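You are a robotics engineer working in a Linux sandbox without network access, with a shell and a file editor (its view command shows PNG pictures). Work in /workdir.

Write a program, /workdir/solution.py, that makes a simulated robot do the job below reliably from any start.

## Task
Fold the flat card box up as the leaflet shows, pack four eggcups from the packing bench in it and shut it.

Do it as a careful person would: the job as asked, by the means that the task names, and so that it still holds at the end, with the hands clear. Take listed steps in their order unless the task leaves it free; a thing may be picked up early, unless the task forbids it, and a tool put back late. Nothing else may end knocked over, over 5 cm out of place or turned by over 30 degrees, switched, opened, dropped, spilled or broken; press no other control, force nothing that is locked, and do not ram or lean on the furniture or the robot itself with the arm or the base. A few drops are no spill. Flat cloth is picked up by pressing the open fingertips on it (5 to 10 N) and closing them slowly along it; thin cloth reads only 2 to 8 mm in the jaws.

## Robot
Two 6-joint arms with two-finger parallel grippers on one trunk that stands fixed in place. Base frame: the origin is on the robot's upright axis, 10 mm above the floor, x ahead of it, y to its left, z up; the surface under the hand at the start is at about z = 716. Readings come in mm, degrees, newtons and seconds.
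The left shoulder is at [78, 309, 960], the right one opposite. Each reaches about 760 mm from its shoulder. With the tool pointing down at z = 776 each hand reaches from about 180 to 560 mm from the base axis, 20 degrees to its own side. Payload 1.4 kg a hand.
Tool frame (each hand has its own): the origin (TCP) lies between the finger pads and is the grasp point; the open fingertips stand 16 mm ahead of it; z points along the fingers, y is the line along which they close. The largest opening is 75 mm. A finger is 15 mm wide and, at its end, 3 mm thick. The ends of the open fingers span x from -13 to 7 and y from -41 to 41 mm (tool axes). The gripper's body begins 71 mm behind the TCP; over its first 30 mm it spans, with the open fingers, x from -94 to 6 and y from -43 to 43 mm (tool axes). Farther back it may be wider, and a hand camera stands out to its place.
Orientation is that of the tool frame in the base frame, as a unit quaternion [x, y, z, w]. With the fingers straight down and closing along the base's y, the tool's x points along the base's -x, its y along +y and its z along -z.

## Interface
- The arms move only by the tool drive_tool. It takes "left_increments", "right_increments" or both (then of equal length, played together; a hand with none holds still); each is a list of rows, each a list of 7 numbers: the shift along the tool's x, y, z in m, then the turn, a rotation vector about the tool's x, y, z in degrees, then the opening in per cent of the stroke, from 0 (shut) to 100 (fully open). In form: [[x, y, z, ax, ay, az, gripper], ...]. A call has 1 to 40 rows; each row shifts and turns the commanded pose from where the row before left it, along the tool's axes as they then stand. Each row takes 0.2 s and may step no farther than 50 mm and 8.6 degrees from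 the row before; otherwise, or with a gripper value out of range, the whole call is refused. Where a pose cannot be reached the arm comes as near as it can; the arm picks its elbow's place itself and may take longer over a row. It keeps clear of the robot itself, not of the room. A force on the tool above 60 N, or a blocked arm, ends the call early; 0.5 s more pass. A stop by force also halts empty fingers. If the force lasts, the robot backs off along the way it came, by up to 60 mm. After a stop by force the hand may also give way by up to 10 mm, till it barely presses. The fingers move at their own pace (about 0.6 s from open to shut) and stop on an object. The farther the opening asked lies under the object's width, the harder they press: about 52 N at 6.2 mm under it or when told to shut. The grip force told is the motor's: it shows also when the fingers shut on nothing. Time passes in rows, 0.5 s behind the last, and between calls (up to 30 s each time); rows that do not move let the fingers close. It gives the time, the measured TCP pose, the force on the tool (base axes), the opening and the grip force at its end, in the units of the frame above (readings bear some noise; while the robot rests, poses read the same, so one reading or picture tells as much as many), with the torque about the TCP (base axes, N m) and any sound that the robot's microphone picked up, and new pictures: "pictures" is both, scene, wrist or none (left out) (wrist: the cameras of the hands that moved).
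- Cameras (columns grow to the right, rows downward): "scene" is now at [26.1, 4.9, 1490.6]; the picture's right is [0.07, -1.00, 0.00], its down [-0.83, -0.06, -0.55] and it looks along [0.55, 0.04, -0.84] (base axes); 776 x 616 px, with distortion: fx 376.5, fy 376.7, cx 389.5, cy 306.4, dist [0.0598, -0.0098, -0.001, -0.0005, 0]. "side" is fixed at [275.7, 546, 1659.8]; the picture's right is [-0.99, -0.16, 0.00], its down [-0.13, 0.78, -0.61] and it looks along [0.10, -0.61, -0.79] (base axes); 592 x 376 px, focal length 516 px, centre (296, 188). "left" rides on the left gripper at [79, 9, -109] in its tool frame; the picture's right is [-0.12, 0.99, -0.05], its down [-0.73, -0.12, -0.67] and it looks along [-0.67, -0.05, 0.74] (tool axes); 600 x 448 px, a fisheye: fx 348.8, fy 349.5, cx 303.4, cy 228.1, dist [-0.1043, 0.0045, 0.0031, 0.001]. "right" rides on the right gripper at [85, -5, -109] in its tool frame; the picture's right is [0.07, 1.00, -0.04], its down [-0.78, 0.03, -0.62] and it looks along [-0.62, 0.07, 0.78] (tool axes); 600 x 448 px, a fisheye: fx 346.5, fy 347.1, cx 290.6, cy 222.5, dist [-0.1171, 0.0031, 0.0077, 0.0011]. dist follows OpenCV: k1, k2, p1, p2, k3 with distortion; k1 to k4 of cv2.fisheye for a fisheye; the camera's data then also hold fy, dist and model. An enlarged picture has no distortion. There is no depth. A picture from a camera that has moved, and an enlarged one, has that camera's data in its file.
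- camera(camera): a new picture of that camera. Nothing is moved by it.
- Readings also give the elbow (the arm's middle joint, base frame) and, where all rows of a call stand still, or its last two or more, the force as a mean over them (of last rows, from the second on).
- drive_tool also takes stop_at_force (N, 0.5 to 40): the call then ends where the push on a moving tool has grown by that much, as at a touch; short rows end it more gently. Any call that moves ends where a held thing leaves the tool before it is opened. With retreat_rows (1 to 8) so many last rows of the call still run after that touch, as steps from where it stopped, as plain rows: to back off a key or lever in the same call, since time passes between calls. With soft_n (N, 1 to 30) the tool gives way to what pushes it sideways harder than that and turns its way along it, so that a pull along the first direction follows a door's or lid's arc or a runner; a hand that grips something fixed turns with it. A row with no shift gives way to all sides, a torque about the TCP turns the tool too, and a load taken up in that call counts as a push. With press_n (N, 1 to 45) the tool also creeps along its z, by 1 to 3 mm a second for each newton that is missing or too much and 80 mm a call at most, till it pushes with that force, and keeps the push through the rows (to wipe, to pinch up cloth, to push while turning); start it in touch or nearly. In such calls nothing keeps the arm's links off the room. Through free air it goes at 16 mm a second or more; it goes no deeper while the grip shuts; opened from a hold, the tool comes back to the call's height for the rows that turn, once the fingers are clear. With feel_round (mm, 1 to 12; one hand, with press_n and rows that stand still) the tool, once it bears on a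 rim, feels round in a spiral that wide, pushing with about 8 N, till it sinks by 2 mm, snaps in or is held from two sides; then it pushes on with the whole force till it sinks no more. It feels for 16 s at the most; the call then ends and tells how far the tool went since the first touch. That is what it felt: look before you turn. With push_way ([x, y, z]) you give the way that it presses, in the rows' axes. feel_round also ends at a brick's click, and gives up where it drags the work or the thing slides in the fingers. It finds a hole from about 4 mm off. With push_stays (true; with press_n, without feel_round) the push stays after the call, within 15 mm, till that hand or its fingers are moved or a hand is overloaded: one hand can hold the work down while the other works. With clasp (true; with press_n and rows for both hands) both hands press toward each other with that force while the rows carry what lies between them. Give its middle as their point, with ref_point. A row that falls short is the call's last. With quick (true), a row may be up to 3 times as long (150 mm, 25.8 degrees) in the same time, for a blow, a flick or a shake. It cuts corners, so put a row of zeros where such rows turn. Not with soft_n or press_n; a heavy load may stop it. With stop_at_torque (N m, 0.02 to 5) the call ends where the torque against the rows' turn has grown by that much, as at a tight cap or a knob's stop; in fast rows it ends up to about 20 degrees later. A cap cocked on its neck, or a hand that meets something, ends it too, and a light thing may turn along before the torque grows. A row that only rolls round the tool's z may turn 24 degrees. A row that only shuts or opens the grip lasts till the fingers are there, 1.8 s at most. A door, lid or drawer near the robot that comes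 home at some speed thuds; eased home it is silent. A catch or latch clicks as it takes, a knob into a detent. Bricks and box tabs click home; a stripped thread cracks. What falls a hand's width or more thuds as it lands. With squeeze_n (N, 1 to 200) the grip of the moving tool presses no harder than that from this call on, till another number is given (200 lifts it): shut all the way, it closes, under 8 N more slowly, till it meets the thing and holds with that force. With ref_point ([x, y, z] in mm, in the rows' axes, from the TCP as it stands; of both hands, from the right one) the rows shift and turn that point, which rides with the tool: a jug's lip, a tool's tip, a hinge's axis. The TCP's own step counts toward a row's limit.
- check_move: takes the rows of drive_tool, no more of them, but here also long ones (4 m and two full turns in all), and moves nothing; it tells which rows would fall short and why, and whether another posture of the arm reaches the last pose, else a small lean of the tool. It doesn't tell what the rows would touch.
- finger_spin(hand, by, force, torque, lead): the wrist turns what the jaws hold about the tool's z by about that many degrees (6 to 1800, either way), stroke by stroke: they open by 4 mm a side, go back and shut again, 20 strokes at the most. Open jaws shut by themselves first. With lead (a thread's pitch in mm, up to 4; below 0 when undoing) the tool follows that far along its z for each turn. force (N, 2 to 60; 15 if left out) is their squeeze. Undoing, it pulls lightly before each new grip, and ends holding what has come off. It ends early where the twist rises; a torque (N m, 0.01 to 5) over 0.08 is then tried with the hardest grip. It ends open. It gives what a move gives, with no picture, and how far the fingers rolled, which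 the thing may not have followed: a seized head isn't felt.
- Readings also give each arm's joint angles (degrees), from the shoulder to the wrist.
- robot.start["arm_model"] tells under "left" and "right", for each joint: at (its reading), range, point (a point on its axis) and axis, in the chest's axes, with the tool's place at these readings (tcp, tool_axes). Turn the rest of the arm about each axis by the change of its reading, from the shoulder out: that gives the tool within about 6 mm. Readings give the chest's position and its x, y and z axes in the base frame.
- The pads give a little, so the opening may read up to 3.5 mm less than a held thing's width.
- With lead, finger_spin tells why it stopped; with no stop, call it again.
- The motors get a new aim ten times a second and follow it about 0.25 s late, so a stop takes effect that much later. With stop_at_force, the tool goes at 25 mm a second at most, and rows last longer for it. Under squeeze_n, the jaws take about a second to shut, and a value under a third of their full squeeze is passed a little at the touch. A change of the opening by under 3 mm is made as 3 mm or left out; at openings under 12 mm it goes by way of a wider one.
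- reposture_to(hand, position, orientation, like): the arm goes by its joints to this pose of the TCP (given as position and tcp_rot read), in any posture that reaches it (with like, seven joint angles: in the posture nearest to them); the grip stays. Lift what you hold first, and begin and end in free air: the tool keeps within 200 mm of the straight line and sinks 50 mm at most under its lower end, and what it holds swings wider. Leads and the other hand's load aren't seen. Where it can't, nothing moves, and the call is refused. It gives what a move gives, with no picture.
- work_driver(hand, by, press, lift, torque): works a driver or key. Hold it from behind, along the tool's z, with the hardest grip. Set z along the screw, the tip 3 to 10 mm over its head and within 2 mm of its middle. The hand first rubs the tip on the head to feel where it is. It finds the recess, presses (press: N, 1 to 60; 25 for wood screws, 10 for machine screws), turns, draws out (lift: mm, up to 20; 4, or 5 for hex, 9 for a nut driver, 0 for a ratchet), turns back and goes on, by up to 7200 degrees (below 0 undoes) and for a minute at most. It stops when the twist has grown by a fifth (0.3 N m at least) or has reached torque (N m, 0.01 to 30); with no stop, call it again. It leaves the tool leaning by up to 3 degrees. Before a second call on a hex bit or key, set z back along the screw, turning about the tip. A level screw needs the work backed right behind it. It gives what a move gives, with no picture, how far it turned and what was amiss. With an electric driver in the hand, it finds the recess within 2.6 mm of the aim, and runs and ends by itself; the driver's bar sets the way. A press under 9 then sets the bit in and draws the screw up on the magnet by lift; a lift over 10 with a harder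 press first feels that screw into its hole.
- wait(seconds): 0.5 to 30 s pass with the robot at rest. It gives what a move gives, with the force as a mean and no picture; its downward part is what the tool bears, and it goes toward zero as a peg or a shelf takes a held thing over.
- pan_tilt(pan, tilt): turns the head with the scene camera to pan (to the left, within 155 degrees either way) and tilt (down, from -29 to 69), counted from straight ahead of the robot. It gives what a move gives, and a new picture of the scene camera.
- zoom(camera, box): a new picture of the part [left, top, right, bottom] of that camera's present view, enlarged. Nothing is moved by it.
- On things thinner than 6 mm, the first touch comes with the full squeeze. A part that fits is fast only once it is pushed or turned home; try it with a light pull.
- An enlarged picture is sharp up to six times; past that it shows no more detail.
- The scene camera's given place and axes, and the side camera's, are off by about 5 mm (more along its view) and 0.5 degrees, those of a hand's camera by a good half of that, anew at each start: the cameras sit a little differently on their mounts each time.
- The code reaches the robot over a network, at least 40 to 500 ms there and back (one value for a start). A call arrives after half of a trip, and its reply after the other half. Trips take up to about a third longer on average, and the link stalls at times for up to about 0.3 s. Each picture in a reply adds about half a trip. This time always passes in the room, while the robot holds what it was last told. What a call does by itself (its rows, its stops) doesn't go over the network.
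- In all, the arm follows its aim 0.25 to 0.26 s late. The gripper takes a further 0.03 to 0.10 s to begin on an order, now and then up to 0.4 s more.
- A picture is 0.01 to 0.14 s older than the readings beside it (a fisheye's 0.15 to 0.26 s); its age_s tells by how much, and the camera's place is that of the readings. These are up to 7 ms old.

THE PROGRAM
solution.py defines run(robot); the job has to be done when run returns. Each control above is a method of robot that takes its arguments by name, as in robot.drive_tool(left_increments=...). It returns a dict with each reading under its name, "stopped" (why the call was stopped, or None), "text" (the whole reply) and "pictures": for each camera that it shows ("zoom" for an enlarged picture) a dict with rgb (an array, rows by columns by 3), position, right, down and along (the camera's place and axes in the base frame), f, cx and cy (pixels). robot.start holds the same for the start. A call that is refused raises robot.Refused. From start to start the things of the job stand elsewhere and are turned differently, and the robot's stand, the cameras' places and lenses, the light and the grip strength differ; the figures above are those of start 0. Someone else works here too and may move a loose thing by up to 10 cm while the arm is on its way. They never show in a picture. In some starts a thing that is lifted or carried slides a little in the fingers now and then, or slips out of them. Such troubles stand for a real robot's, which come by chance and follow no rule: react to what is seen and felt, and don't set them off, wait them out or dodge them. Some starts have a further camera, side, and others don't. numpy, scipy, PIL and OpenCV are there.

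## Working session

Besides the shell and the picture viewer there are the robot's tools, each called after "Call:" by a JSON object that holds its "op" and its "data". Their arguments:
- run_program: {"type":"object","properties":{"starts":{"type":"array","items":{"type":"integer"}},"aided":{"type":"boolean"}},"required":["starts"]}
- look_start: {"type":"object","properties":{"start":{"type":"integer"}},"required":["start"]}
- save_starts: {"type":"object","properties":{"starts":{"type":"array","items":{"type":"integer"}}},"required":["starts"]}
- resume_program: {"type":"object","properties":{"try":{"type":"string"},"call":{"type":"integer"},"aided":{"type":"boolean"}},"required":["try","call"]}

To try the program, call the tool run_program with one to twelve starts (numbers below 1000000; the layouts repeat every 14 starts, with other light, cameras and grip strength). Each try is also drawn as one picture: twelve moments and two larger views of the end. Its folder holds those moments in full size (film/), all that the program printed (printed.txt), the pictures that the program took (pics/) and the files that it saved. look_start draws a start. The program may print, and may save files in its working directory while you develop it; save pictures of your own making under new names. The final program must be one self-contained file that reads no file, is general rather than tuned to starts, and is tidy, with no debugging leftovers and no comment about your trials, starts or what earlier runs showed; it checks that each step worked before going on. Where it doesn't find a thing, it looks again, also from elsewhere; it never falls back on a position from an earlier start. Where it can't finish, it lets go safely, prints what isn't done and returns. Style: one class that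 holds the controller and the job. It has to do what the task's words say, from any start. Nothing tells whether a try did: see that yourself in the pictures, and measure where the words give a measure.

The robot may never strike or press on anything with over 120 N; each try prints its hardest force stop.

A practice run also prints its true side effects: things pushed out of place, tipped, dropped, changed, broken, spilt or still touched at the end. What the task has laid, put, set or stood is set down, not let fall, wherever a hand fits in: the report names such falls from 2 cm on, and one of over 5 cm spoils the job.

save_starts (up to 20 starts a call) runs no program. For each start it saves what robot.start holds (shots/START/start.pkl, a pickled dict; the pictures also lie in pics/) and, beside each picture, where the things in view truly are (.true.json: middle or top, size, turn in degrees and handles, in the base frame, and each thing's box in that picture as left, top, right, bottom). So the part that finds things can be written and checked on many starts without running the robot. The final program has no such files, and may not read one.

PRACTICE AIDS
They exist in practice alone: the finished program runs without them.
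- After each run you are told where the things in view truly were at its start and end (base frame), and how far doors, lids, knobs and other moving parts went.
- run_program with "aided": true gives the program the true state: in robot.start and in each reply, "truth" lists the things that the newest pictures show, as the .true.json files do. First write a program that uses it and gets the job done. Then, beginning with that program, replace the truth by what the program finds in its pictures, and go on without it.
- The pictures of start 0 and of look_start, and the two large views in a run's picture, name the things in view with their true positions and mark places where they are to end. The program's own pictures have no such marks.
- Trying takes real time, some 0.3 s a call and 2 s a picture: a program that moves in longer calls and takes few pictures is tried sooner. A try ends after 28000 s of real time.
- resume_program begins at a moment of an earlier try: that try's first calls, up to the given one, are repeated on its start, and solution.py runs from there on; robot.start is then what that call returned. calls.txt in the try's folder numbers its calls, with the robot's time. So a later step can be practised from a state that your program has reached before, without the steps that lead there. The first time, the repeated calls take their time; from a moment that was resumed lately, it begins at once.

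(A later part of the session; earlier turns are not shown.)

```bash
cd /workdir; cat src/e_act.py
```

```text
    # ------------------------------------------------------------------ ways of the hands

    def way(self, point, axes, grip=None, force=(0, 0, 0), at=(0, 0, 0)):
        """A way that is given in the box frame; the force acts at an offset from the fingertips' middle."""
        box = turn(self.state[BOX[3]] * EZ)
        return Way(self.spot(*point), box @ axes, grip, np.r_[box @ force, box @ np.cross(at, force)])

    def local(self, point):
        """A point of the room in the box frame."""
        return turn(-self.state[BOX[3]] * EZ) @ (point - self.state[BOX[:3]])

    def obstacles(self):
        """Small balls that cover the rims of the eggcups and the edges of the box."""
        balls = [(*cup + 18 * heading(angle) + 27 * EZ, 8) for cup in self.cups for angle in range(0, 360, 45)]
        for corners in self.corners():
            for a, b in zip(corners, np.roll(corners, 1, 0)):
                balls += [(*p, THICK / 2) for p in np.linspace(a, b, 2 + int(np.linalg.norm(b - a) / 12))]
        return np.array(balls)

    def margin(self, hand, ways, obstacles, other=None, least=-np.inf):
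        """The least room that an arm has at these ways, in its joints and from all that is about it."""
        if other is None:
            other = self.balls(OTHER[hand], self.goal[OTHER[hand]], self.grip[OTHER[hand]])
        q, room = None, np.inf
        for way in ways:
            q, miss = self.solve(hand, way.point, way.axes, q, self.true_pose)
            if miss > 0.2:
                return -10 - 15 * miss
            grip = self.grip[hand] if way.grip is None else way.grip
            balls, true = (self.balls(hand, q, grip, pose) for pose in (None, self.true_pose(hand, q)))
            trunk = self.trunk_gap(balls)
            if way.force[2] < -20:                                       # the robot keeps the aim clear of itself too
                trunk = min(trunk, self.trunk_gap(self.balls(hand, q + self.give(hand, q, way.force), 50)) - 20)
            body = np.delete(true, [0, 1, 2, 9, 10, 11], 0)
            rooms = np.array([1.2 * np.abs(self.model[hand]["range"] - q[:, None]).min() - 6, 0.6 * (q[2] - 24),
                              (body[:, 2] - body[:, 3]).min() - self.state[BOX[2]] + 4, self.gap(body, obstacles) + 6,
                              min(trunk, 79) / 2 - 3, self.gap(balls, other) / 2 - 3])
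            self.rooms = np.minimum(rooms, self.rooms if room < np.inf else rooms)  # DEV
            room = min(room, -4 * np.log(np.exp(-rooms / 4).sum()))
            if room <= least:
                break
        return room

    def choose(self, hand, options, ways, ample=15, other=None):
        """The first option whose ways leave the arm ample room, or else the one that leaves it the most."""
        obstacles, best, most = self.obstacles(), None, -np.inf
        for option in options:
            room = self.margin(hand, ways(option), obstacles, other, most)
            if room > most:
                best, most = option, room
            if room > ample:
                break
        return best

    def here(self, hand):
        """The way that a hand was last sent to."""
        return Way(*self.tip(hand, self.goal[hand]), self.grip[hand], self.force[hand])

    def above(self, way, height=SAFE):
        """The way straight over another at which the whole hand is so high over the bench."""
        level = max(way.point[2], self.state[BOX[2]] + height + self.hang(way.axes))
        return way._replace(point=np.r_[way.point[:2], level], force=FREE)

    def rise(self, hand, height=SAFE):
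        """Takes the load off a hand and lifts it clear."""
        way = self.here(hand)
        if way.force.any() or way.point[2] < self.above(way, height).point[2] - 3:
            self.move({hand: [way._replace(force=way.force / 2), way._replace(force=FREE), self.above(way, height)]})

    def visit(self, hand, way, height=SAFE):
        """Takes a hand up, over and down to a way."""
        self.rise(hand, height)
        self.swing(hand, self.above(way, height))
        self.move({hand: [way]})
        self.check_arrival(hand)

    def check_arrival(self, hand):
        if np.linalg.norm(self.tip(hand)[0] - self.here(hand).point) > 22:
            raise RuntimeError(f"the {hand} hand is held up")

    def retire(self, hand):
        """Takes a hand out of the other's way and out of the head's view."""
        side = 1 if hand == "left" else -1
        way = Way(np.array([200, side * 560, self.state[BOX[2]] + 230]), down(side * 60))
        if np.linalg.norm(self.here(hand).point - way.point) > 50:
            self.rise(hand)
            self.swing(hand, way)

    def hold(self, hand, x, y, ways=()):
        """Pins the card to the bench with shut fingers, at or near a spot, clear of the other hand's ways."""
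        def fingers(option, z=THICK + 3, press=0.0):
            aside, shift, lean, toward = option
            return self.way((x + aside, y + shift, z), down(toward - 75 * side, lean, toward), 0, (0, 0, -press))

        side, x = -1 if hand == "left" else 1, max(x, 25 - self.inset(0, y))
        ahead = bearing(self.spot(x, y) - self.model[hand]["point"][0]) - self.state[BOX[3]]
        other = [self.balls(OTHER[hand], self.solve(OTHER[hand], *way[:2])[0], way.grip) for way in ways]
        shifts = ((0, 15, 30), (0, 25, 45) if y < -100 else (0, 25, 50, 75)) if ways else ((0,), (0,))
        options = product(*shifts, (35, 43, 50, 56), (70 * side, 90 * side, ahead))
        option = self.choose(hand, sorted(options, key=lambda o: 2 * o[0] + o[1] + (o[2] - 35) ** 2 / 6),
                             lambda o: [fingers(o, press=28)], 2, np.vstack(other) if ways else None)
        for again in range(2):
            self.visit(hand, fingers(option, 15))
            self.move({hand: [fingers(option, press=press) for press in (0, 5, 14, 28)]}, 6)
            if y < -100:
                self.forget([FOLD["back"], FOLD["lid"]], 2, 0)
            if self.measure([self.overview()], {}) or again:
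                return
            self.survey()

    # ------------------------------------------------------------------ creases

    def finger(self, point, axes, grip, side, force=(0, 0, 0)):
        """The way that puts the lowest corner of the pad on a side at a point of the box frame."""
        at = axes[:, 1] * np.sign(axes[:, 1] @ side) * grip / 2 - axes[:, 0] * np.clip(60 * axes[2, 0], -7, 6)
        return self.way(point - at, axes, grip, force, at)

    def stance(self, name, roll):
        """Tool axes with the right hand's pads along a crease, and the place on it to work at; the left hand holds."""
        def placed(option):
            flip, tilt, along = option
            axes = turn(roll * heading(out + 90)) @ down(ahead - flip, tilt, ahead)
            return axes, np.r_[crease, 0] + along * heading(ahead)

        def ways(option):
            axes, foot = placed(option)
            return [self.finger(foot + u * heading(out) + z * EZ, axes, 60, heading(out)) for u, z in
                    ((width + 8, 0), (width + 8, SAFE), (20, SAFE), (20, 20), (-15, 38), (-0.7 * width, 15))]

        self.survey()
        crease, (out, width) = PANELS[name][1], FLAPS[name]
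        ahead = (out + 90) % 180
        option = self.choose("right", [(flip, tilt, along) for tilt in (30, 20, 40, 10) for flip in (0, 180)
                                       for along in (-15, -35, 10)], ways, 8)
        self.hold("left", -25 * heading(out)[0], 5 if "side" in name else -185, ways(option))
        return placed(option)

    def prise(self, hand, name, crease, again):
        """Pinches a panel's edge against a finger that stands behind its crease, and rolls it up."""
        def jaws(option, angle, spare=None, press=0.0, share=1.0, lift=0.0):
            flip, tilt, along = option
            span = (back + width * heading(angle)[0]) * heading(out) + (width * heading(angle)[1] - THICK) * EZ
            grip = min(STROKE, np.linalg.norm(span) + (spare or 0))
            slope, yaw = np.degrees(np.arcsin(unit(span)[2])), out + 90 * flip
            axes = turn(slope * heading(out - 90)) @ down(yaw, tilt, yaw)
            foot = np.r_[crease, THICK + lift + 7 * np.sin(np.radians(tilt))] + along * heading(out + 90)
            return self.way(foot - back * heading(out) + grip / 2 * unit(span), axes, 0 if spare is None else grip,
                            -press * (EZ + (spare is None) * slant), -share * span / 2)

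        (out, width), flat = FLAPS[name], self.state[FOLD[name]] < RAISED
        width *= heading(self.state[FOLD[name]])[0]
        slant = self.slants.setdefault(name, 0.04 * heading(out))
        back, squeeze = (14, (18, 16, 20, 15)[again]) if flat else (67 - width, 8)
        options = [(f, t, a) for t in (0, 5, 10) for f in (1, -1) for a in np.roll((0, -25, 25), again)]
        option = self.choose(hand, options, lambda o: [jaws(o, 0, 8, PRESS, 0.5, 15), jaws(o, 42, 8)], -1)
        most = next((angle for angle in range(50 if flat else 70, 30, -4)
                     if self.solve(hand, *jaws(option, angle + 4, 0)[:2])[1] < 2.5), 30)
        self.visit(hand, jaws(option, 10, 12, lift=40))
        trials = () if not flat else (7, 17, 29) if again else (25,)     # each lets the next take the edge deeper
        for top in (*trials, most):
            self.move({hand: [jaws(option, 0, 12, lift=22 if flat else 42)]})
            if not self.measure([self.shoot(hand)], {}):
                raise RuntimeError("the box is not where it was")
            self.move({hand: [jaws(option, -1, 12, press, 0) for press in (0, 2, 4, 5, 7)]
                       + [jaws(option, -1, 12, k * PRESS, 0.5 * k) for k in np.linspace(0.3, 1, 6)]}, 5)
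            self.move({hand: [jaws(option, -1, None, PRESS, 0.5)] * 6}, squeeze_n=squeeze)
            self.pad("pinched", hand, crease, out)
            self.move({hand: [jaws(option, angle, None, np.clip(51 - 0.6 * angle, 24, PRESS), min(1, 0.8 + angle / 6))
                              for angle in np.r_[-1:2:0.6, 2:top:2.2, [top] * (1 + top // 7 if flat else 40)]]})
            self.pad("a %d" % top, hand, crease, out)
            held = self.reply[hand + "_opening"] > width - 10
            skid = (self.local(self.tip(hand)[0]) - self.local(self.here(hand).point)) * (1, 1, 0)
            log("   skid", skid, slant * 100)  # DEV
            if held and np.linalg.norm(skid) > 10 + top / 3:             # on a slick bench, push against the skid
                slant += 0.06 * unit(skid)
            home = ([jaws(option, angle, None, PRESS) for angle in np.linspace(top, 0.4 * top, 8)] if top in trials
                    else [jaws(option, k * top, 2, 24) for k in (0.95, 0.85, 0.7, 0.55)])
            self.move({hand: home + [jaws(option, top / 3, 12, press) for press in (24, 24, 12, 0, 0)]
                       + [jaws(option, top / 3, 12, lift=6)]})
            if not held:
                break
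            self.state[FOLD[name]] = max(self.state[FOLD[name]], top / 2 - 5)
        self.move({hand: [self.here(hand)]}, squeeze_n=200)

    def lift(self, hand, name):
        """Lifts a flat panel that stands out over the bench's edge from below."""
        def pad(angle, share=0.0, push=0.0, off=0.0):
            c, s = heading(angle)[:2]
            along, across = c * heading(out) + s * EZ, c * EZ - s * heading(out)
            return self.finger(foot + width * along + off * heading(out) + 15 * axes[:, 2], axes, STROKE,
                               heading(out), share * MOMENT / width * across - push * along)

        out, width = FLAPS[name]
        crease = PANELS[name][1]  # DEV
        axes, foot = self.stance(name, 22)
        self.visit(hand, pad(0, off=15))
        self.move({hand: [pad(0, 0, push) for push in (0, 3)]
                   + [pad(a, min(1, a / 15), np.interp(a, (20, 50), (6.5, 0))) for a in range(0, 56, 5)]}, 8)
        self.pad("lifted", hand, crease, out)
        self.move({hand: [pad(angle, angle / 25 - 1) for angle in range(50, 24, -5)] + [pad(25, off=20)]}, 8)

    def bend(self, hand, name, top, press=0.0, dwell=0):
        """Pushes a raised panel over to the angle top and lets it come back slowly."""
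        (out, width), start = FLAPS[name], self.state[FOLD[name]]
        crease = PANELS[name][1]  # DEV
        axes, foot = self.stance(name, 0)
        reach = width - 12

        def pad(angle, torque=0.0, off=0.0, press=0.0):
            c, s = heading(angle)[:2]
            if angle <= 90:
                u, z = width * c + THICK / 2, max(4, width * s - 12 - 5 * c)
                force = np.array([-1 - 0.2 * c, 0]) / (width * max(s, 0.55))
            else:
                u, z, force = reach * c + THICK / 2 * s, reach * s + THICK / 2 * (1 - c), np.array([-s, c]) / reach
            push = (torque * force[0] - 0.6 * s * press) * heading(out) + (torque * force[1] - press) * EZ
            return self.finger(foot + (u + off) * heading(out) + z * EZ, axes, 50, heading(out),
                               push + 0.3 * abs(push[0]) * EY)           # toward the holding hand, not to turn the box

        self.visit(hand, pad(start, off=9))
        torque = MOMENT
        self.move({hand: [pad(start, k * torque) for k in (0, 0.3, 0.6, 0.8)]
                   + [pad(a, torque) for a in np.linspace(start, 105, 20)]}, 8)
        for _ in range(3):
            self.pad("torque %.0f" % torque, hand, crease, out)
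            behind = (self.local(self.tip(hand)[0]) - self.local(pad(105).point)) @ heading(out)
            if behind < 4:
                break
            torque += 0.12 * min(behind, 10) * reach
            self.move({hand: [pad(105, torque)] * 2})
        self.move({hand: [pad(a, torque) for a in np.arange(110, top, 6)]
                   + [pad(top, torque, press=k * press) for k in (0, 0.5, 1)]}, 8)
        if dwell:
            self.call("wait", seconds=dwell)
        self.pad("bent", hand, crease, out)
        self.move({hand: [pad(top * (KEEP + k * (1 - KEEP)), torque * max(k, 0))
                          for k in np.arange(1, -0.25, -0.1)]}, 8)
        self.pad("off", hand, crease, out)
        self.rise(hand)

    def tuck(self, hand, across, along, top=157):
        """One finger takes an ear round its crease, low down at first; then the other backs the side from outside."""
        ear = ("far" if across > 0 else "near") + (" front ear" if along > 0 else " back ear")
        start, out, ahead = np.clip(self.state[FOLD[ear]], -48, -40), across * EX, along * EY
        crease = 80 * out + 83 * ahead

        def jaws(tilt, angle, push=0.0, off=0.0):
            c, s = heading(angle)[:2]
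            low = np.interp(angle, (-30, 5, 40, 70), (0, 1, 1, 0))
            inner = 4 - 40 * s + 5 * c + off
            grip = max(0, np.interp(angle, (110, top), (22, 1)) - inner) * np.interp(angle, (45, 70), (0, 1))
            axes = down((28 * low * across - 90) * along, tilt, -90 * along)
            point = crease + inner * out + (40 * c + 5 * s + 15 - 7 * low) * ahead + (20 - 11 * low) * EZ
< truncated lines 254-337 >
..., THICK / 2) - point)
                    @ (across if front + lean < 90 else wall[:, 2] / (wall[:, 2] @ across)))
            return self.finger(point + (13, off, 0), turn(-lean * EX) @ down(0, 10, 0), grip + gap, -EY,
                               force * (off == 0))

        def pinch(z, grip, press):
            return self.way((20, min(83.5, 91 - grip / 2), z), down(0, 10, 0), grip, (0, 0, -press))

        def height():
            return self.local(self.tip("left")[0])[2]

        self.visit("left", jaws(0, 45), 130)
        self.move({"left": [jaws(0, 1)]}, 8)
        self.pad("s 0", "left", (0, 86.5), 90, -1)
        self.move({"left": [jaws(k) for k in np.arange(1, 33) / 8]}, 8)
        self.pad("s 4", "left", (0, 86.5), 90, -1)
        self.move({"left": [pinch(*step) for step in
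                            ((38, 30, 5), (32, 30, 7), (28, 27, 9), (27, 23, 8), (27, 19, 6))]}, 4)
        for press in (11, 15, 20, 25):
            self.move({"left": [pinch(min(27, height()), 0, 5)] * 9}, squeeze_n=35)
            self.pad("shut", "left", (0, 86.5), 90, -1)
            width = self.reply["left_opening"]
            if width < 4:
                break
            if width < 11.5 and height() < 36:
                return
            self.move({"left": [pinch(27, width + 10, k * press) for k in (0.5, 0.7, 0.9, 1, 1)]}, 4)
        raise RuntimeError("the inner wall does not go down")

    def latch_hem(self):
        """The right hand stops the inner wall's foot and pushes it; the left one presses it down by its rim."""
        def stop(y, z, push=0.0, press=0.0):
            return self.way((-35, wall + y, z), down(-15, 55, 75), 0, (0, push, -press))

        def rim(z, push=0.0, press=0.0):
            x = max(-25, 350 - self.state[BOX[0]])                       # in line with the stop, but off the trunk
            return self.way((x, wall - 3, z), down(62, 10, -28), 0, (0, -0.7 * push, -press))

        self.rise("right", 20)
        wall, jaws = self.local(self.tip("left")[0])[1], self.here("left")
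        self.move({"right": [stop(-30, 22), stop(-8, 18), stop(-7, 17, 3)]}, 12)
        steps = ((4, 2), (5, 5), (5.5, 9.5), (5.5, 9.5), (1.5, 9.5))
        self.move({"left": [jaws._replace(force=jaws.force - stop(0, 0, push - 1.5).force) for push, _ in steps],
                   "right": [stop(-7, 6, *step) for step in steps]}, 6)
        self.pad("stop", "right", (0, 86.5), 90, 1)
        self.pad("left", "left", (0, 86.5), 90, -1)
        wall, jaws = self.local(self.tip("left")[0])[1], Way(*self.tip("left"), 26)
        self.move({"left": [jaws] * 4 + [self.above(jaws, 65)]}, squeeze_n=200)
        self.move({"left": [rim(75)]})
        self.move({"left": [rim(58), rim(57, press=4), rim(56, press=8)]}, 4)
        self.pad("10", "left", (0, 86.5), 90, -1)
        for push, press in ((7, 32), (8, 46)):
            steps = list(zip(push * np.array([0.5, 0.8, 1, 1, 1, 1, 1, 1, 1, 0.8, 0.6, 0.5]),
                             np.r_[9, 10, 11, 11, np.geomspace(11, press, 8)]))
            self.move({"left": [rim(55, *step) for step in steps], "right": [stop(-5, 10, step[0]) for step in steps]})
            self.pad("push %d" % push, "right", (0, 86.5), 90, 1)
            self.pad("40", "left", (0, 86.5), 90, -1)
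            for _ in range(3):
                if not self.clicks:
                    self.call("wait", seconds=3)                         # tight tabs creep home
            if self.clicks:
                break
        self.move({"left": [rim(55, press=25)], "right": [stop(-8, 9), stop(-25, 15)]})
        self.rise("left")
        self.pad("off", "left", (0, 86.5), 90, -1)

    def swing_back(self, end):
        """The jaws take the lid by its flap, pull the back wall up by it and let it down to the angle end."""
        flap = self.state[FOLD["flap"]]

        def jaws(tilt, back, grip, pull=0.0, depth=25):
            point, _ = self.card("flap", (0, depth - 339, -grip / 2), back=back, lid=0)
            return self.finger(np.maximum(point, (0, -400, 3)), turn(min(50, 90 - flap - back) * EX) @ down(0, tilt, 0),
                               grip, -EY, pull * turn(-back * EX) @ (0, -1, 0.15))

        start, top = self.state[FOLD["back"]] + 0.8 * self.state[FOLD["lid"]], min(90, 130 - flap)
        level = max(start, 40 - flap)
        tilt = self.choose("right", (10, 20, 30), lambda t: [jaws(t, start, 50, depth=-30), jaws(t, top, 0)], 3)
        self.visit("right", jaws(tilt, start, 50, depth=-30))
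        self.move({"right": [jaws(tilt, start, 50, depth=28), jaws(tilt, level, 26)] + [jaws(tilt, level, 0)] * 5}, 8)
        self.pad("held", "right", (0, -86.5), -90, 1)
        self.move({"right": [jaws(tilt, back, 0, 3) for back in np.linspace(level, top, 16)]}, 12)
        self.pad("up", "right", (0, -86.5), -90, 1)
        if self.reply["right_opening"] < 1:
            raise RuntimeError("the flap is not in the jaws")
        self.call("wait", seconds=8 if end else 1)
        self.move({"right": [jaws(tilt, back, 0, 2) for back in np.linspace(top, end, 12)]}, 15)
        self.pad("rest", "right", (0, -86.5), -90, 1)
        self.move({"right": [jaws(tilt, end + 4, grip) for grip in (0, 0, 30, 50, 50)]
                   + [jaws(tilt, end + 4, 50, depth=-30)]}, 10)

    def straddle(self, first, second, force, tilt=5):
        """The way that puts the fingertips at two points of the box's middle plane."""
        _, y, z = span = np.subtract(second, first)
        axes = turn(bearing((y, z)) * EX) @ down(0, tilt, 0)
        return self.way(first + span / 2 + 0.1 * tilt * EZ, axes, np.linalg.norm(span), force)

    def bring_lid(self):
        """The right hand brings the lid over while the left one backs the front wall."""
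        def under(point, lean=55, grip=0.0, force=(0, 0, 0)):
            return self.finger(np.array(point), turn(lean * EX) @ down(0, 5, 0), grip, EY, force)

        def behind(angle, push=0.0, press=0.0):
            back = min(90, angle / 1.15)
            point, _ = self.card("lid", (0, -197, 0), back=back, lid=angle - back)
            lean = np.interp(angle, (70, 110, 126, 149), (55, 64, 63, 46))  # the lower finger backs the wall
            return under(point, lean, min(1.2 * (point[2] - 12), STROKE), (0, push, -press))

        def ahead(y, push=0.0):
            return self.way((0, y, 42), turn(-50 * EX) @ down(0, 5, 0), 0, (0, -push, 0))

        angles = np.linspace(30, 149, 25)
        pushes = np.interp(angles, (30, 100, 120, 140, 149), (0, 1.3, 3.2, 3, 1))
        self.visit("left", ahead(105))
        self.visit("right", under((0, -350, 40)))
        self.move({"right": [under((0, -330, 9))]})
        self.move({"left": [ahead(91)],
                   "right": [under((0, y, z)) for y, z in ((-284, 9), (-262, 60), (-226, 122))] + [behind(30)]}, 10)
        self.pad("R", "right", (0, -86.5), -90, 1)
        self.move({"left": [ahead(91, push) for push in pushes],
                   "right": [behind(angle, push, max(0, angle - 90) / 40) for angle, push in zip(angles, pushes)]}, 6)
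        self.pad("R", "right", (0, -86.5), -90, 1)
        self.pad("L", "left", (0, 86.5), 90, 1)
        self.move({"left": [ahead(135)]}, 12)

    def tuck_flap(self):
        """One left finger takes the lid down, the other bends the flap into the box; the right hand backs the wall."""
        def jaws(rise, flap, push=0.0, press=1.0, lever=29):
            folds = dict(back=90, lid=90 - rise, flap=flap)
            return self.straddle(self.card("lid", (0, -264, 0), **folds)[0],
                                 self.card("flap", (0, -299 - lever, 0), **folds)[0],
                                 turn(rise * EX) @ (0, -push, -press), 15)

        def both(steps, pace):
            wall = [self.straddle((0, -89, 44), (0, -42, 84), (0, 1 + step[2], -1)) for step in steps]
            self.move({"left": [jaws(*step) for step in steps], "right": wall}, pace)
            self.pad("R", "right", (0, -86.5), -90, 1)
            self.pad("L", "left", (0, 86.5), 90, 1)

        self.move({"left": [self.way((0, y, 162), down(0, 5, 0), 60) for y in (150, 55)]
                   + [jaws(34, 35), jaws(28, 25)]}, 12)
        both([(24, 20, 0), (21, 20, 0), (21, 35, 0)], 4)
        push = 3.5
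        both([(21, flap, np.interp(flap, (50, 75), (0, push))) for flap in range(45, 116, 5)], 4)
        for _ in range(4):
            left, right = (self.local(self.tip(hand)[0])[1] - self.local(self.here(hand).point)[1] for hand in HANDS)
            if left - right < 3:
                break
            push += 0.1 * min(left - right, 10)
            both([(21, 115, push)] * 2, 4)
        both([(rise, 115, push) for rise in (18, 15, 13, 11)], 3)
        both([(11, 100, push / 2, 2, 21), (10, 70, 1, 3, 20), (9, 20, 0, 3, 22)], 3)
        both([(4, -10, 0, 4), (0, -20, 0, 7), (-1, -20, 0, 10), (-1, -20, -1, 10)], 3)

    # ------------------------------------------------------------------ carrying

    def drag(self, place):
        """Takes a raised side by its faces and slides the box to a place (x, y, turn)."""
        def jaws(option, share, wide, z=22.0):
            across, flip, tilt = option
            self.state[BOX] = start + share * (end - start)
            lean = 0.4 * share * (93 - sides[across])                    # a side that leans springs the box back
            x, y, grip = (83, -3, 24) if self.clicks else (81 + 8 * wide + lean, -25, STROKE)
            way = self.way((across * x, y, z), down(90 * flip, tilt, 90 * flip), wide * grip)
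            self.state[BOX] = start
            return way

        start, end = self.state[BOX], np.insert(np.array(place, float), 2, self.state[BOX[2]])
        sides = {-1: self.state[FOLD["near side"]], 1: self.state[FOLD["far side"]]}
        option = self.choose("right", [(a, f, t) for t in (10, 20, 30, 0, 40) for f in (1, -1) for a in sides
                                       if sides[a] >= min(40, max(sides.values()))],
                             lambda o: [jaws(o, share, 1, z) for share in (0, 1) for z in (22, SAFE)], 5)
        self.visit("right", jaws(option, 0, 1))
        self.move({"right": [jaws(option, 0, wide) for wide in (0.8, 0.6, 0.4, 0.2, 0, 0, 0, 0)]}, squeeze_n=35)
        self.move({"right": [jaws(option, share, 0, 30) for share in np.linspace(0, 1, 8)]}, 12)
        last, pull = jaws(option, 1, 0, 30), np.zeros(6)
        for _ in range(2):
            point, axes = self.tip("right")
            pull[:2] += 0.1 * np.clip(last.point - point, -15, 15)[:2]
            pull[5] += 120 * turn_vector(last.axes @ axes.T)[2]
            self.move({"right": [last._replace(force=pull.copy())]})
        self.move({"right": [jaws(option, 1, wide, 26) for wide in (0, 0, 0.2, 0.5, 0.75, 1)]}, squeeze_n=200)
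        self.state[BOX] = end
        self.rise("right")

    def cup_way(self, foot, yaw, lean, grip):
        """The jaws about an eggcup that stands at foot."""
        yaw += self.state[BOX[3]]
        return Way(foot + 15 * EZ + (0.5 + 12 * np.tan(np.radians(lean))) * heading(yaw), down(yaw, lean, yaw), grip)

    def cup_grips(self, cup, place):
        """The yaw and lean with which the left hand takes an eggcup, and those with which it sets it down."""
        def ways(foot, option, grip):
            return [self.cup_way(foot, *option, grip), self.cup_way(foot + ALOFT * EZ, *option, grip)]

        def best(foot, lean, grip):
            ahead = bearing(foot - self.model["left"]["point"][0]) * (not self.packed(foot))
            yaws = sorted(range(-120, 61, 15), key=lambda yaw: abs(yaw - ahead))
            return self.choose("left", [(yaw, lean) for yaw in yaws], lambda option: ways(foot, option, grip), 6)

        pairs = ((best(cup, lean, STROKE), best(place, lean, 60)) for lean in (10, 20, 30, 0, 38, 46, 55))
        return self.choose("left", pairs, lambda pair: ways(cup, pair[0], STROKE) + ways(place, pair[1], 60), 4)

    def carry(self, cup, place):
        """Takes the eggcup that stands at cup and sets it down at place; tells whether it got there."""
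        pick, put = self.cup_grips(cup, place)
        self.visit("left", self.above(self.cup_way(cup, *pick, STROKE)))
        seen = [foot for foot in self.find_cups(self.shoot("left"), cup, 70, 0.3) if np.linalg.norm(foot - cup) < 25]
        if not seen:
            return False
        return self.transfer(self.cup_way(seen[0], *pick, STROKE), self.cup_way(place, *put, 0))

    def transfer(self, pick, put):
        """The left hand shuts on an eggcup at one way and lets it go at another; tells whether it kept hold."""
        def over(way, lift, grip=0):
            return way._replace(point=way.point + lift * EZ, grip=grip)

        self.move({"left": [over(pick, 35, pick.grip), pick]}, 10)
        self.move({"left": [over(pick, 0)] * 5}, squeeze_n=9)
        self.laden = True
        for way, lift in ((pick, ALOFT), (put, ALOFT), (put, 10), (put, -2)):
            if self.reply["left_opening"] > 30:
                self.move({"left": [over(way, lift)]}, 15 if lift > 0 else 4)
                self.tell("carry", "left", "back")  # DEV
        width, self.laden = self.reply["left_opening"], False
        self.move({"left": [self.here("left")._replace(grip=min(STROKE, width + 10))] * 2}, squeeze_n=200)
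        self.rise("left")
        return width > 30

    def stand_up(self, middle, mouth, place):
        """Takes an eggcup that lies on its side and sets it down at place, as upright as the arm can turn it."""
        def pick(option):
            sense, lean, roll = option
            axes = turn(roll * heading(mouth)) @ down(mouth + 90 - 90 * sense, sense * lean, mouth)
            return Way(middle + 4 * axes[:, 2], axes, STROKE - abs(roll) / 3)

        def put(option):
            tilt, aside = option
            axes = down(ahead + aside, lean + sense * (90 - tilt), ahead + aside)
            return Way(place + min(18 + tilt / 4, 27) * EZ + 4 * axes[:, 2], axes, 60)

        grips = sorted(product((1, -1), range(-40, 56, 10), (0, 15, -15, 30, -30)),
                       key=lambda grip: abs(grip[0] * (grip[1] - 10) + 45) + abs(grip[2]) / 3)
        sense, lean, _ = grip = self.choose("left", grips, lambda o: [pick(o), self.above(pick(o))], 3)
        ahead = bearing(place - self.model["left"]["point"][0])
        stand = self.choose("left", product(range(0, 91, 10), (0, -30, 30, -60, 60, -90, 90)),
                            lambda o: [put(o), self.above(put(o))], 3)
        self.visit("left", self.above(pick(grip)))
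        seen, _, score = self.find_fallen_cup(self.shoot("left"), middle, 70)
        log("   fallen", middle, mouth, seen, _, score, grip, stand, place)  # DEV
        if score > 0.5 and np.linalg.norm(seen - middle) < 20:
            middle = seen
        self.transfer(pick(grip), put(stand))

    def packed(self, cup):
        return np.abs(self.local(cup)[:2]).max() < 75
```

```bash
cd /workdir; sed -n 240,340p src/e_act.py
```

```text
    def tuck(self, hand, across, along, top=157):
        """One finger takes an ear round its crease, low down at first; then the other backs the side from outside."""
        ear = ("far" if across > 0 else "near") + (" front ear" if along > 0 else " back ear")
        start, out, ahead = np.clip(self.state[FOLD[ear]], -48, -40), across * EX, along * EY
        crease = 80 * out + 83 * ahead

        def jaws(tilt, angle, push=0.0, off=0.0):
            c, s = heading(angle)[:2]
            low = np.interp(angle, (-30, 5, 40, 70), (0, 1, 1, 0))
            inner = 4 - 40 * s + 5 * c + off
            grip = max(0, np.interp(angle, (110, top), (22, 1)) - inner) * np.interp(angle, (45, 70), (0, 1))
            axes = down((28 * low * across - 90) * along, tilt, -90 * along)
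            point = crease + inner * out + (40 * c + 5 * s + 15 - 7 * low) * ahead + (20 - 11 * low) * EZ
            push *= np.interp(angle, (130, top), (1, 0))
            return self.finger(point, axes, grip, -out, -push * (c * out + s * ahead))

        tilt = self.choose(hand, (40, 33, 47),
                           lambda t: [self.above(jaws(t, start, off=20)), jaws(t, 5), jaws(t, 40), jaws(t, top)], 6)
        self.visit(hand, jaws(tilt, start, off=20))
        self.move({hand: [jaws(tilt, a, 0.7) for a in np.linspace(start, 30, 8)]}, 10)
        self.pad('30', hand, crease[:2], 90 - 90 * across, -1)
        self.check_arrival(hand)
        self.move({hand: [jaws(tilt, a, 1) for a in np.linspace(38, top, 16)]}, 10)
        self.call("wait", seconds=4)
        self.pad("top", hand, crease[:2], 90 - 90 * across, -1)
        self.move({hand: [jaws(tilt, a, (a - 80) / (top - 80)) for a in np.linspace(top, 75, 9)]}, 10)
        self.pad("off", hand, crease[:2], 90 - 90 * across, -1)
        self.rise(hand)

    def card(self, name, point, **folds):
        """Where a point of the flat blank would be in the box frame with these folds, and its panel's axes."""
        state = self.state.copy()
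        state[BOX], state[[FOLD[crease] for crease in folds]] = 0, list(folds.values())
        axes, shift = self.frames(state)[name]
        return axes @ point + shift, axes

    def hem(self, front, roll):
        """The outside of the front wall and the inner wall: the ridge between them, and the axes of each."""
        rim = np.interp(roll, (20, 50, 140, 180), (2, 12, 18, 85))
        ridge, inner = self.card("inner", (0, 144.5, 0), front=front, rim=rim, inner=roll - rim)
        return ridge, turn(front * EX), inner

    def raise_front(self, hand):
        """Shut fingers wedge under the inner wall's edge and push the front wall upright."""
        def wedge(tilt, front, share=1.0, off=0.0):
            ridge, _, inner = self.hem(front, 8 + 32 * share)
            return self.finger(ridge + 34 * inner[:, 1] + off * EY, turn(-35 * EX) @ down(0, tilt, 0), 0, -EY,
                               share * MOMENT / 90 * unit([0, -1, 0.9 - front / 70]))

        tilt = self.choose(hand, (10, 20, 30), lambda t: [wedge(t, 0), wedge(t, 85)], 6)
        self.visit(hand, wedge(tilt, 0, 0, 25))
        self.move({hand: [wedge(tilt, front, min(1, front / 10)) for front in range(0, 86, 5)]}, 8)
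        self.call("wait", seconds=6)
        self.pad("up", hand, (0, 86.5), 90, -1)
        self.move({hand: [wedge(tilt, 35 + 50 * k, k) for k in np.linspace(1, 0, 8)]}, 10)
        self.pad("off", hand, (0, 86.5), 90, -1)

    def crease_hem(self, hand):
        """The jaws take the inner wall by its faces, raise the front wall by it if need be, and break its crease."""
        def jaws(tilt, front, roll, grip, torques=(0, 0), depth=22):
            ridge, _, inner = self.hem(front, roll)
            force = np.cross(EX, ridge - 86.5 * EY) * MOMENT * (torques[0] - torques[1]) / 58 ** 2
            way = self.way(ridge + inner @ [0, depth, THICK / 2], turn((front + roll - 90) * EX) @ down(0, tilt, 0),
                           grip, force, -depth * inner[:, 1])
            return way._replace(force=way.force + np.r_[0, 0, 0, MOMENT * torques[1] * heading(self.state[BOX[3]])])

        front, roll = self.state[FOLD["front"]], self.state[FOLD["rim"]] + self.state[FOLD["inner"]]
        grip = 70 if front > 20 else 40
        tilt = self.choose(hand, (10, 20, 30), lambda t: [jaws(t, front, roll, grip), jaws(t, 26, 96, 0)], 6)
        self.visit(hand, jaws(tilt, front, roll, grip, depth=65), 130)
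        self.move({hand: [jaws(tilt, front, roll, grip)] + [jaws(tilt, front, roll, 0)] * 4}, 10)
        self.pad("pinch", hand, (0, 86.5), 90, -1)
        if front < 35:
            self.move({hand: [jaws(tilt, front + 10, roll, 0, (0.8, 0)), jaws(tilt, 84, 26, 0, (0.8, -0.6))]}, 6)
            self.call("wait", seconds=6)
            self.pad("up", hand, (0, 86.5), 90, -1)
            self.move({hand: [jaws(tilt, 50, 50, 0)]}, 6)
        self.move({hand: [jaws(tilt, 38, 55, 0, (0, 0.7)), jaws(tilt, 26, 96, 0, (-0.2, 0.6))]}, 6)
        self.call("wait", seconds=5)
        self.pad("broken", hand, (0, 86.5), 90, -1)
        self.move({hand: [jaws(tilt, 45, 55, 0), jaws(tilt, 64, 44, 0, (0.3, -0.1))]}, 6)
        self.pad("up", hand, (0, 86.5), 90, -1)
        self.move({hand: [jaws(tilt, 45, 55, grip) for grip in (0, 60, 60, 60)]
                   + [jaws(tilt, 45, 55, 60, depth=70)]}, 8)
        self.pad("off", hand, (0, 86.5), 90, -1)

    def roll_hem(self):
        """One finger backs the front wall, the other rolls the inner wall over the ears; then the jaws pinch both."""
        stages = np.array([(44, 74, 60, 12), (62, 85, 54, 0), (72, 95, 38, 0), (72, 112, 24, 0), (76, 140, 8, 0)])

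        def jaws(stage, off=0.0):
            front, roll, lean, gap = (np.interp(stage, range(len(stages)), v) for v in stages.T)
            ridge, wall, inner = self.hem(front, roll)
            point, across = ridge + 33 * inner[:, 1], turn(-lean * EX) @ EY
            force = np.interp(roll, (60, 115), (0, 0.7)) * MOMENT / 33 * inner[:, 2]
            force += max(0, MOMENT * (front - 45) / 43 - np.cross(point - 86.5 * EY, force)[0]) / 46 * wall[:, 2]
            grip = ((wall @ [0, 53, -THICK / 2] + (0, 86.5, THICK / 2) - point)
                    @ (across if front + lean < 90 else wall[:, 2] / (wall[:, 2] @ across)))
            return self.finger(point + (13, off, 0), turn(-lean * EX) @ down(0, 10, 0), grip + gap, -EY,
                               force * (off == 0))
```

```bash
cd /workdir; cat src/f_job.py
```

```text
    # ------------------------------------------------------------------ the job

    def calibrate(self, hand, spots):
        """Learns an arm's errors from pictures of the flat blank, taken over these spots in various postures."""
        side, obstacles, chance = -1 if hand == "left" else 1, self.obstacles(), np.random.default_rng(0)
        self.retire(OTHER[hand])
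        for x, y in spots:
            for _ in range(60):
                toward = side * chance.uniform(0, 130)
                axes = down(toward + chance.uniform(-80, 80), chance.uniform(10, 45), toward)
                way = self.way((x, y, SAFE), axes, STROKE)
                if self.margin(hand, [way], obstacles) > 10:
                    self.swing(hand, way)
                    self.fit(self.shoot(hand))
                    break

    def glances(self):
        """Pictures from the head, turned one way after another, with both hands out of view."""
        self.let_go()
        for head in ((0, 62), (15, 55), (-20, 55)):
            self.scene = self.shoot("scene", head=head)
            yield self.scene

    def seek_box(self):
        """Finds the box anywhere on the bench."""
        for picture in self.glances():
            self.find_box(picture)
            self.find_box(picture)
            if self.fit(picture)[0] and self.fit(self.overview())[0]:
                return
        raise RuntimeError("the box is not to be seen")

    def seek_cups(self):
        """Finds the four eggcups, and stands up one that has fallen over."""
        for _ in range(4):
            for picture in self.glances():
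                self.cups = self.find_cups(picture)[:4]
                if len(self.cups) == 4:
                    return
            self.cups = self.find_cups(next(self.glances()))
            near = self.find_fallen_cup(self.scene, np.array([450, 140, self.state[BOX[2]] + CUP_RADIUS]), 310)[0]
            close = self.shoot("scene", np.tile(self.pixels(self.scene, near), 2) + (-75, -60, 75, 60))
            middle, mouth, score = self.find_fallen_cup(close, near, 80)
            log("   seek", near, middle, mouth, score)  # DEV
            if score < 0.5:
                break
            room = np.min([cdist(PLACES, self.obstacles()[:, :2]).min(1),
                           *(PLACES @ normal[:2] - offset for normal, offset in self.edges)], 0)
            place = PLACES[np.argmax(np.minimum(room, 100) - np.abs(self.reach(PLACES) - 410) / 2)]
            self.stand_up(middle, mouth, np.r_[place, self.state[BOX[2]]])
        raise RuntimeError("four upright eggcups are not to be seen")

    def look(self, folds={}, *pictures):
        """Measures the box; if it is not where it was, looks again with the hands away, and then everywhere."""
        if not self.measure([self.overview(), *pictures], folds):
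            self.let_go()
            folds = {"back": self.state[FOLD["back"]], **folds}
            if not self.measure([self.overview(), *pictures], folds):
                self.seek_box()
                self.measure([self.overview(), *pictures], folds)

    def get_ready(self):
        """find the things and stand the eggcups aside"""
        self.seek_box()
        self.cups = self.find_cups(self.scene)[:4]
        self.gauge_mount("right")
        self.calibrate("right", [(0, -60), (60, 0), (-80, 20), (-80, -80), (0, -160), (60, -80)])
        self.calibrate("left", [(0, 180), (60, 180), (-60, 180), (-40, 100)])
        picture = next(self.glances())
        self.look()
        self.edges = [self.find_edge(picture, 0, np.array([300, 80, 0]), 0.25),
                      self.find_edge(picture, -90, np.array([520, 300, 0]), 0.6)]
        self.paper = self.find_paper(picture)
        self.home = np.array([np.clip(self.paper[np.abs(self.paper[:, 1] + 75) < 285, 0].min() - 175, 370, 398), -5, 0])
        self.seek_cups()
        self.clear_cups()

    def reach(self, places):
        """How far places on the bench are from the left shoulder."""
        return np.linalg.norm(places - self.model["left"]["point"][0, :2], axis=1)

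    def fetch_blank(self):
        """slide the blank between the hands"""
        name = "far side" if self.spot(81, -50)[0] < 505 else "near side"
        for least in (RAISED, 46):
            self.break_crease(name, least)
        self.shift(self.home)

    def gauge_arms(self):
        """gauge the arms over the blank"""
        for hand, spots in (("right", [(0, -300), (-60, -220), (80, -220), (90, -60), (90, 60), (0, 60), (-90, 60),
                                       (-90, -60), (0, -140), (0, -300)]),
                            ("left", [(0, 160), (-90, 100), (-90, -20), (0, -160), (90, -60), (90, 60), (90, 120),
                                      (0, 60), (0, -80), (0, 160)])):
            self.retire(OTHER[hand])
            self.gauge_mount(hand)
            self.calibrate(hand, spots)
        self.forget(np.r_[np.arange(BOX[0]), BOX[2]], 0)

    def unfitness(self, places):
        """How bad places are for eggcups: in the way of box or hands, near the leaflet or an edge, or far off."""
        x, y = (places - self.home[:2]).T
        depths = [0 * x, np.minimum(np.interp(y, (40, 90), (225, 200)) - x, 365 - y)]
        for *middle, angle in np.linspace(self.state[BOX[[0, 1, 3]]], self.home, 6)[1:]:
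            x, y = ((places - middle) @ turn(angle * EZ)[:2, :2]).T
            depths.append(np.minimum(175 - np.abs(x), 240 - y))
        reach = self.reach(places)
        return (np.max(depths, 0) + np.maximum(70 - cdist(places, self.paper).min(1), 0)
                + 5 * sum(np.maximum(offset + 50 - places @ normal[:2], 0) for normal, offset in self.edges)
                + np.maximum(reach - 625, 0) + np.abs(reach - 350) / 100)

    def clear_cups(self):
        """Stands the eggcups on a free part of the bench, as far as they are not there."""
        for _ in range(12):
            feet, unfitness = np.array(self.cups)[:, :2], self.unfitness(PLACES)
            for i in np.argsort(-feet[:, 0]):
                costs = unfitness + 2 * np.maximum(78 - cdist(PLACES, np.delete(feet, i, 0)).min(1), 0)
                if self.unfitness(feet)[i] > costs.min() + 15:
                    break
            else:
                return
            place = np.r_[PLACES[costs.argmin()], self.state[BOX[2]]]
            if self.carry(self.cups.pop(i), place):
                self.cups.append(place)
            else:
                self.seek_cups()
        raise RuntimeError("no room could be cleared on the bench")

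    def shift(self, place, slack=1.0):
        """Slides the box to a place (x, y, turn), unless it is there."""
        for again in range(5):
            if (np.abs(self.state[BOX[[0, 1, 3]]] - place) < (slack + again / 4) * np.array([8, 12, 3])).all():
                return
            self.let_go()
            self.drag(place)
            self.retire("right")
            self.look({name: self.state[FOLD[name]] for name in ("near side", "far side")
                       if 40 < self.state[FOLD[name]] < 75})
        raise RuntimeError("the box does not slide to its place")

    def let_go(self):
        """Sets down what is held and takes the hands away, the one that presses harder last."""
        for hand in sorted(HANDS, key=lambda hand: -self.force[hand][2]):
            way, opening = self.here(hand), self.reply[hand + "_opening"]
            if self.laden and hand == "left":
                self.move({hand: [way._replace(point=np.r_[way.point[:2], self.state[BOX[2]] + 18])]}, 6)
                self.laden = False
            if opening > way.grip + 1:
                self.move({hand: [self.here(hand)._replace(force=share * way.force) for share in (0.7, 0.4, 0)]})
                self.move({hand: [self.here(hand)._replace(grip=min(STROKE, opening + 15))] * 3}, squeeze_n=200)
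            self.retire(hand)

    def fold(self, hand, name, least, folds, act, pin=None):
        """Repeats an act, with the other hand holding at pin, until the pictures show a crease's least angle."""
        for again in range(5):
            if self.state[FOLD[name]] >= least * (1 - 0.025 * max(0, again - 1)):
                return
            if again == 4:
                raise RuntimeError(f"the {name} does not stay folded")
            try:
                if pin:
                    self.pin(OTHER[hand], *pin)
                act(again)
            except RuntimeError as trouble:
                print(f"While folding the {name}: {trouble}")
                self.let_go()
            self.look(folds, *[self.view(hand, name, folds)] if name != "back" else [])

    def view(self, hand, name, folds):
        """A hand's picture of a panel from above and, if it can be had, from outside; the hand then goes away."""
        def sight(option):
            return down(*option) @ (-0.33, 0, 0.94)

        def hover(option):
            return [self.way(target - 250 * sight(option) + down(*option) @ (-82, 0, 125), down(*option), STROKE)]

        out = heading(FLAPS[name][0]) if name in FLAPS else np.zeros(3)
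        target = self.card(name, (*np.mean(PANELS[name][3], 0), 0), **folds)[0] * (1, 1, 0) - 15 * out + 15 * EZ
        ahead = bearing(self.spot(*target) - self.model[hand]["point"][0]) - self.state[BOX[3]]
        options = product(ahead + np.arange(-100, 101, 25), (0, 12, 24, 36), (ahead - 60, ahead, ahead + 60))
        options = sorted(options, key=lambda option: np.linalg.norm(sight(option) + EZ + 0.4 * out))
        self.rise(hand, 90)
        self.swing(hand, *hover(self.choose(hand, options, hover, 6)))
        picture = self.shoot(hand)
        self.retire(hand)
        return picture

    def side_stands(self):
        """Tells whether there is a side to slide the box by."""
        return max(self.state[FOLD["near side"]], self.state[FOLD["far side"]]) > 44

    def survey(self):
        """Takes the hands away and puts the eggcups and the box back if they have been moved."""
        self.seek_cups()
        self.look()
        self.clear_cups()
        if self.side_stands():
            self.shift(self.home, 2)
        self.retire("left")

    def pin(self, hand, x, y):
        """Has one hand hold the box down, unless it does so."""
        if self.force[hand][2] > -20 or np.linalg.norm(self.here(hand).point - self.spot(x, y)) > 20:
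            self.survey()
            self.hold(hand, x, y)

    def inset(self, x, y):
        """How far a point of the box frame lies within the bench's near edge."""
        normal, offset = self.edges[0]
        return self.spot(x, y) @ normal - offset

    def break_crease(self, name, least=RAISED):
        """Raises a flat panel's edge so far that a finger can get behind it."""
        def act(again):
            ledge = self.inset(*crease + FLAPS[name][1] * heading(FLAPS[name][0])[:2])
            if -6 < ledge < 18 and self.side_stands():                   # a finger would pinch the bench's edge
                self.shift(self.state[BOX[[0, 1, 3]]] + (27 - ledge, 0, 0))
            if self.inset(*crease) > 17:
                self.let_go()
                self.prise(hand, name, crease, again)
            elif self.state[FOLD[name]] < RAISED:
                self.lift(hand, name)
            else:
                self.bend(hand, name, 108)

        x, y = PANELS[name][1]
        y = {"inner": 138, "far side": -70, "near side": -40, "far wing": -230, "near wing": -230}.get(name, y)
        hand, crease = "left" if y > 0 else "right", (x or np.clip(55 - self.inset(0, y), 0, 40), y)
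        self.fold(hand, name, least, {name: least + 13}, act)

    def break_creases(self):
        """lift the blank's edges off the bench"""
        for name in ("inner", "far side", "far wing", "flap", "near side", "near wing"):
            self.shift(self.home, 1.8)
            self.break_crease(name)

    def raise_sides(self):
        """raise the sides"""
        for side in ("far", "near"):
            name = side + " side"
            self.shift(self.home, 1.5)
            self.break_crease(name)
            self.fold("right", name, 86, {name: 90, side + " front ear": -28, side + " back ear": -28},
                      lambda again: self.bend("right", name, 150 + 3 * again, 11 + 2 * again, 10))

    def tuck_ears(self):
        """tuck the ears in"""
        for hand, end, along, pin in (("right", "back", -1, (10, 30)), ("left", "front", 1, (-8, -18))):
            self.shift(self.home, 1.8)
            for side, across in (("far", 1), ("near", -1)):
                name = f"{side} {end} ear"
                self.fold(hand, name, 72, {side + " side": 87, name: 85},
                          lambda again: self.tuck(hand, across, along), pin)

    def fold_front(self):
        """raise the front wall and roll the inner wall into its slots"""
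        def act(again):
            if self.state[FOLD["rim"]] + self.state[FOLD["inner"]] < 43:
                self.raise_front("left")
            else:
                self.crease_hem("left")

        pin, hem = (-8, -18), [FOLD[name] for name in ("front", "rim", "inner")]
        if not self.clicks:
            self.look()
            self.shift(self.home, 1.8)
            self.fold("left", "front", 35, {"front": 47, "inner": self.state[FOLD["inner"]]}, act, pin)
            self.fold("left", "inner", 38, {"front": 47, "inner": 48}, lambda again: self.crease_hem("left"), pin)
            self.pin("right", *pin)
            self.forget(hem, 6, (52, 35, 70))                            # how it stands if it springs open again
            self.roll_hem()
            self.latch_hem()
        if not self.clicks:
            raise RuntimeError("the tabs have not clicked into their slots")
        self.forget(hem + [FOLD[side + part] for side in ("far", "near") for part in (" side", " front ear")], 1, 90)

    def lift_lid(self):
        """raise the lid off the bench"""
        self.let_go()
        self.look({"back": 9})
        self.fold("right", "back", 6, {"back": 17}, lambda again: self.swing_back(25), (0, 5))

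    def fold_back(self):
        """fold the back wall"""
        if self.inset(0, 0) < 80:
            self.home[:2] = min(435, self.edges[0][1] + 100), -15
            self.shift(self.home)
        self.break_crease("flap")
        self.pin("left", 0, 5)
        self.swing_back(0)
        self.retire("right")
        self.look({"back": 7})

    def fold_lid(self):
        """fold the lid's wings and flap"""
        for name in ("far wing", "near wing", "flap"):
            self.break_crease(name)
        for name in ("far wing", "near wing"):
            self.fold("right", name, 91, {name: 95}, lambda again: self.bend("right", name, 165, 6, 0.5 + again))
        self.fold("right", "flap", 45, {"flap": 58}, lambda again: self.bend("right", "flap", 105))

    def pack(self):
        """set the four eggcups in the box"""
        for _ in range(9):
            self.seek_cups()
            self.look()
            self.cups.sort(key=lambda cup: (self.packed(cup), cup[0]))
            if self.packed(self.cups[0]):
                return
            cup = self.cups.pop(0)
            self.carry(cup, max((self.spot(x, y, THICK) for x in (36, -36) for y in (-37, 31)),
                                key=lambda spot: min(60, *(np.linalg.norm(spot - other) for other in self.cups))))
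        raise RuntimeError("not all eggcups stand in the box")

    def is_shut(self):
        """Finds how far the lid has come over or sprung back; tells whether it is shut."""
        self.let_go()
        lid = [FOLD["back"], FOLD["lid"], FOLD["flap"]]
        ajar, over = [self.state[lid], (33, 4, 60), (45, 22, 60), (50, 45, 60)], [(88, 80, 80), (88, 94, 85)]
        for _ in range(2):
            picture, state, doubt, fits = self.overview(), self.state, self.doubt, []
            in_sight = any(map(self.packed, self.find_cups(picture, self.spot(0, 0), 110, 0.3)))
            for folds in ajar if in_sight else over:
                self.state, self.doubt = state.copy(), doubt.copy()
                self.forget(lid, 5, folds)
                self.forget(BOX[[0, 1, 3]], (8, 8, 3))
                found, sought = self.fit(picture)
                fits.append((found / max(sought, 1), self.state, self.doubt))
                log("   lid", folds, found, sought, self.state[[FOLD["back"], FOLD["lid"], FOLD["flap"]]])  # DEV
            share, self.state, self.doubt = max(fits, key=lambda fit: fit[0])
            if share:
                return self.state[FOLD["back"]] + self.state[FOLD["lid"]] > 173
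            self.seek_box()
        raise RuntimeError("the lid is not to be seen")

    def shut(self):
        """shut the lid"""
        if not self.is_shut():
            self.shift(self.home, 2.5)
            self.bring_lid()
            self.tuck_flap()
            if not self.is_shut():
                raise RuntimeError("the lid does not stay shut")

    def attempt(self, step):
        """Does a step of the job, starting it afresh after a trouble; tells whether it is done."""
        for _ in range(4):
            try:
                step()
                return True
            except Exception as trouble:
                print(f"While trying to {step.__doc__}: {trouble}")
                with suppress(Exception):
                    self.let_go()
        return False

    def work(self):
        """Does the steps in their order, and says which are not done if one fails."""
        steps = [self.get_ready, self.fetch_blank, self.gauge_arms, self.break_creases, self.raise_sides,
                 self.tuck_ears, self.fold_front, self.fold_back, self.fold_lid, self.lift_lid, self.pack, self.shut]
        while steps and self.attempt(steps[0]):
            steps.pop(0)
        print("Not done: " + "; ".join(step.__doc__ for step in steps) if steps else "The box is packed and shut.")
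```

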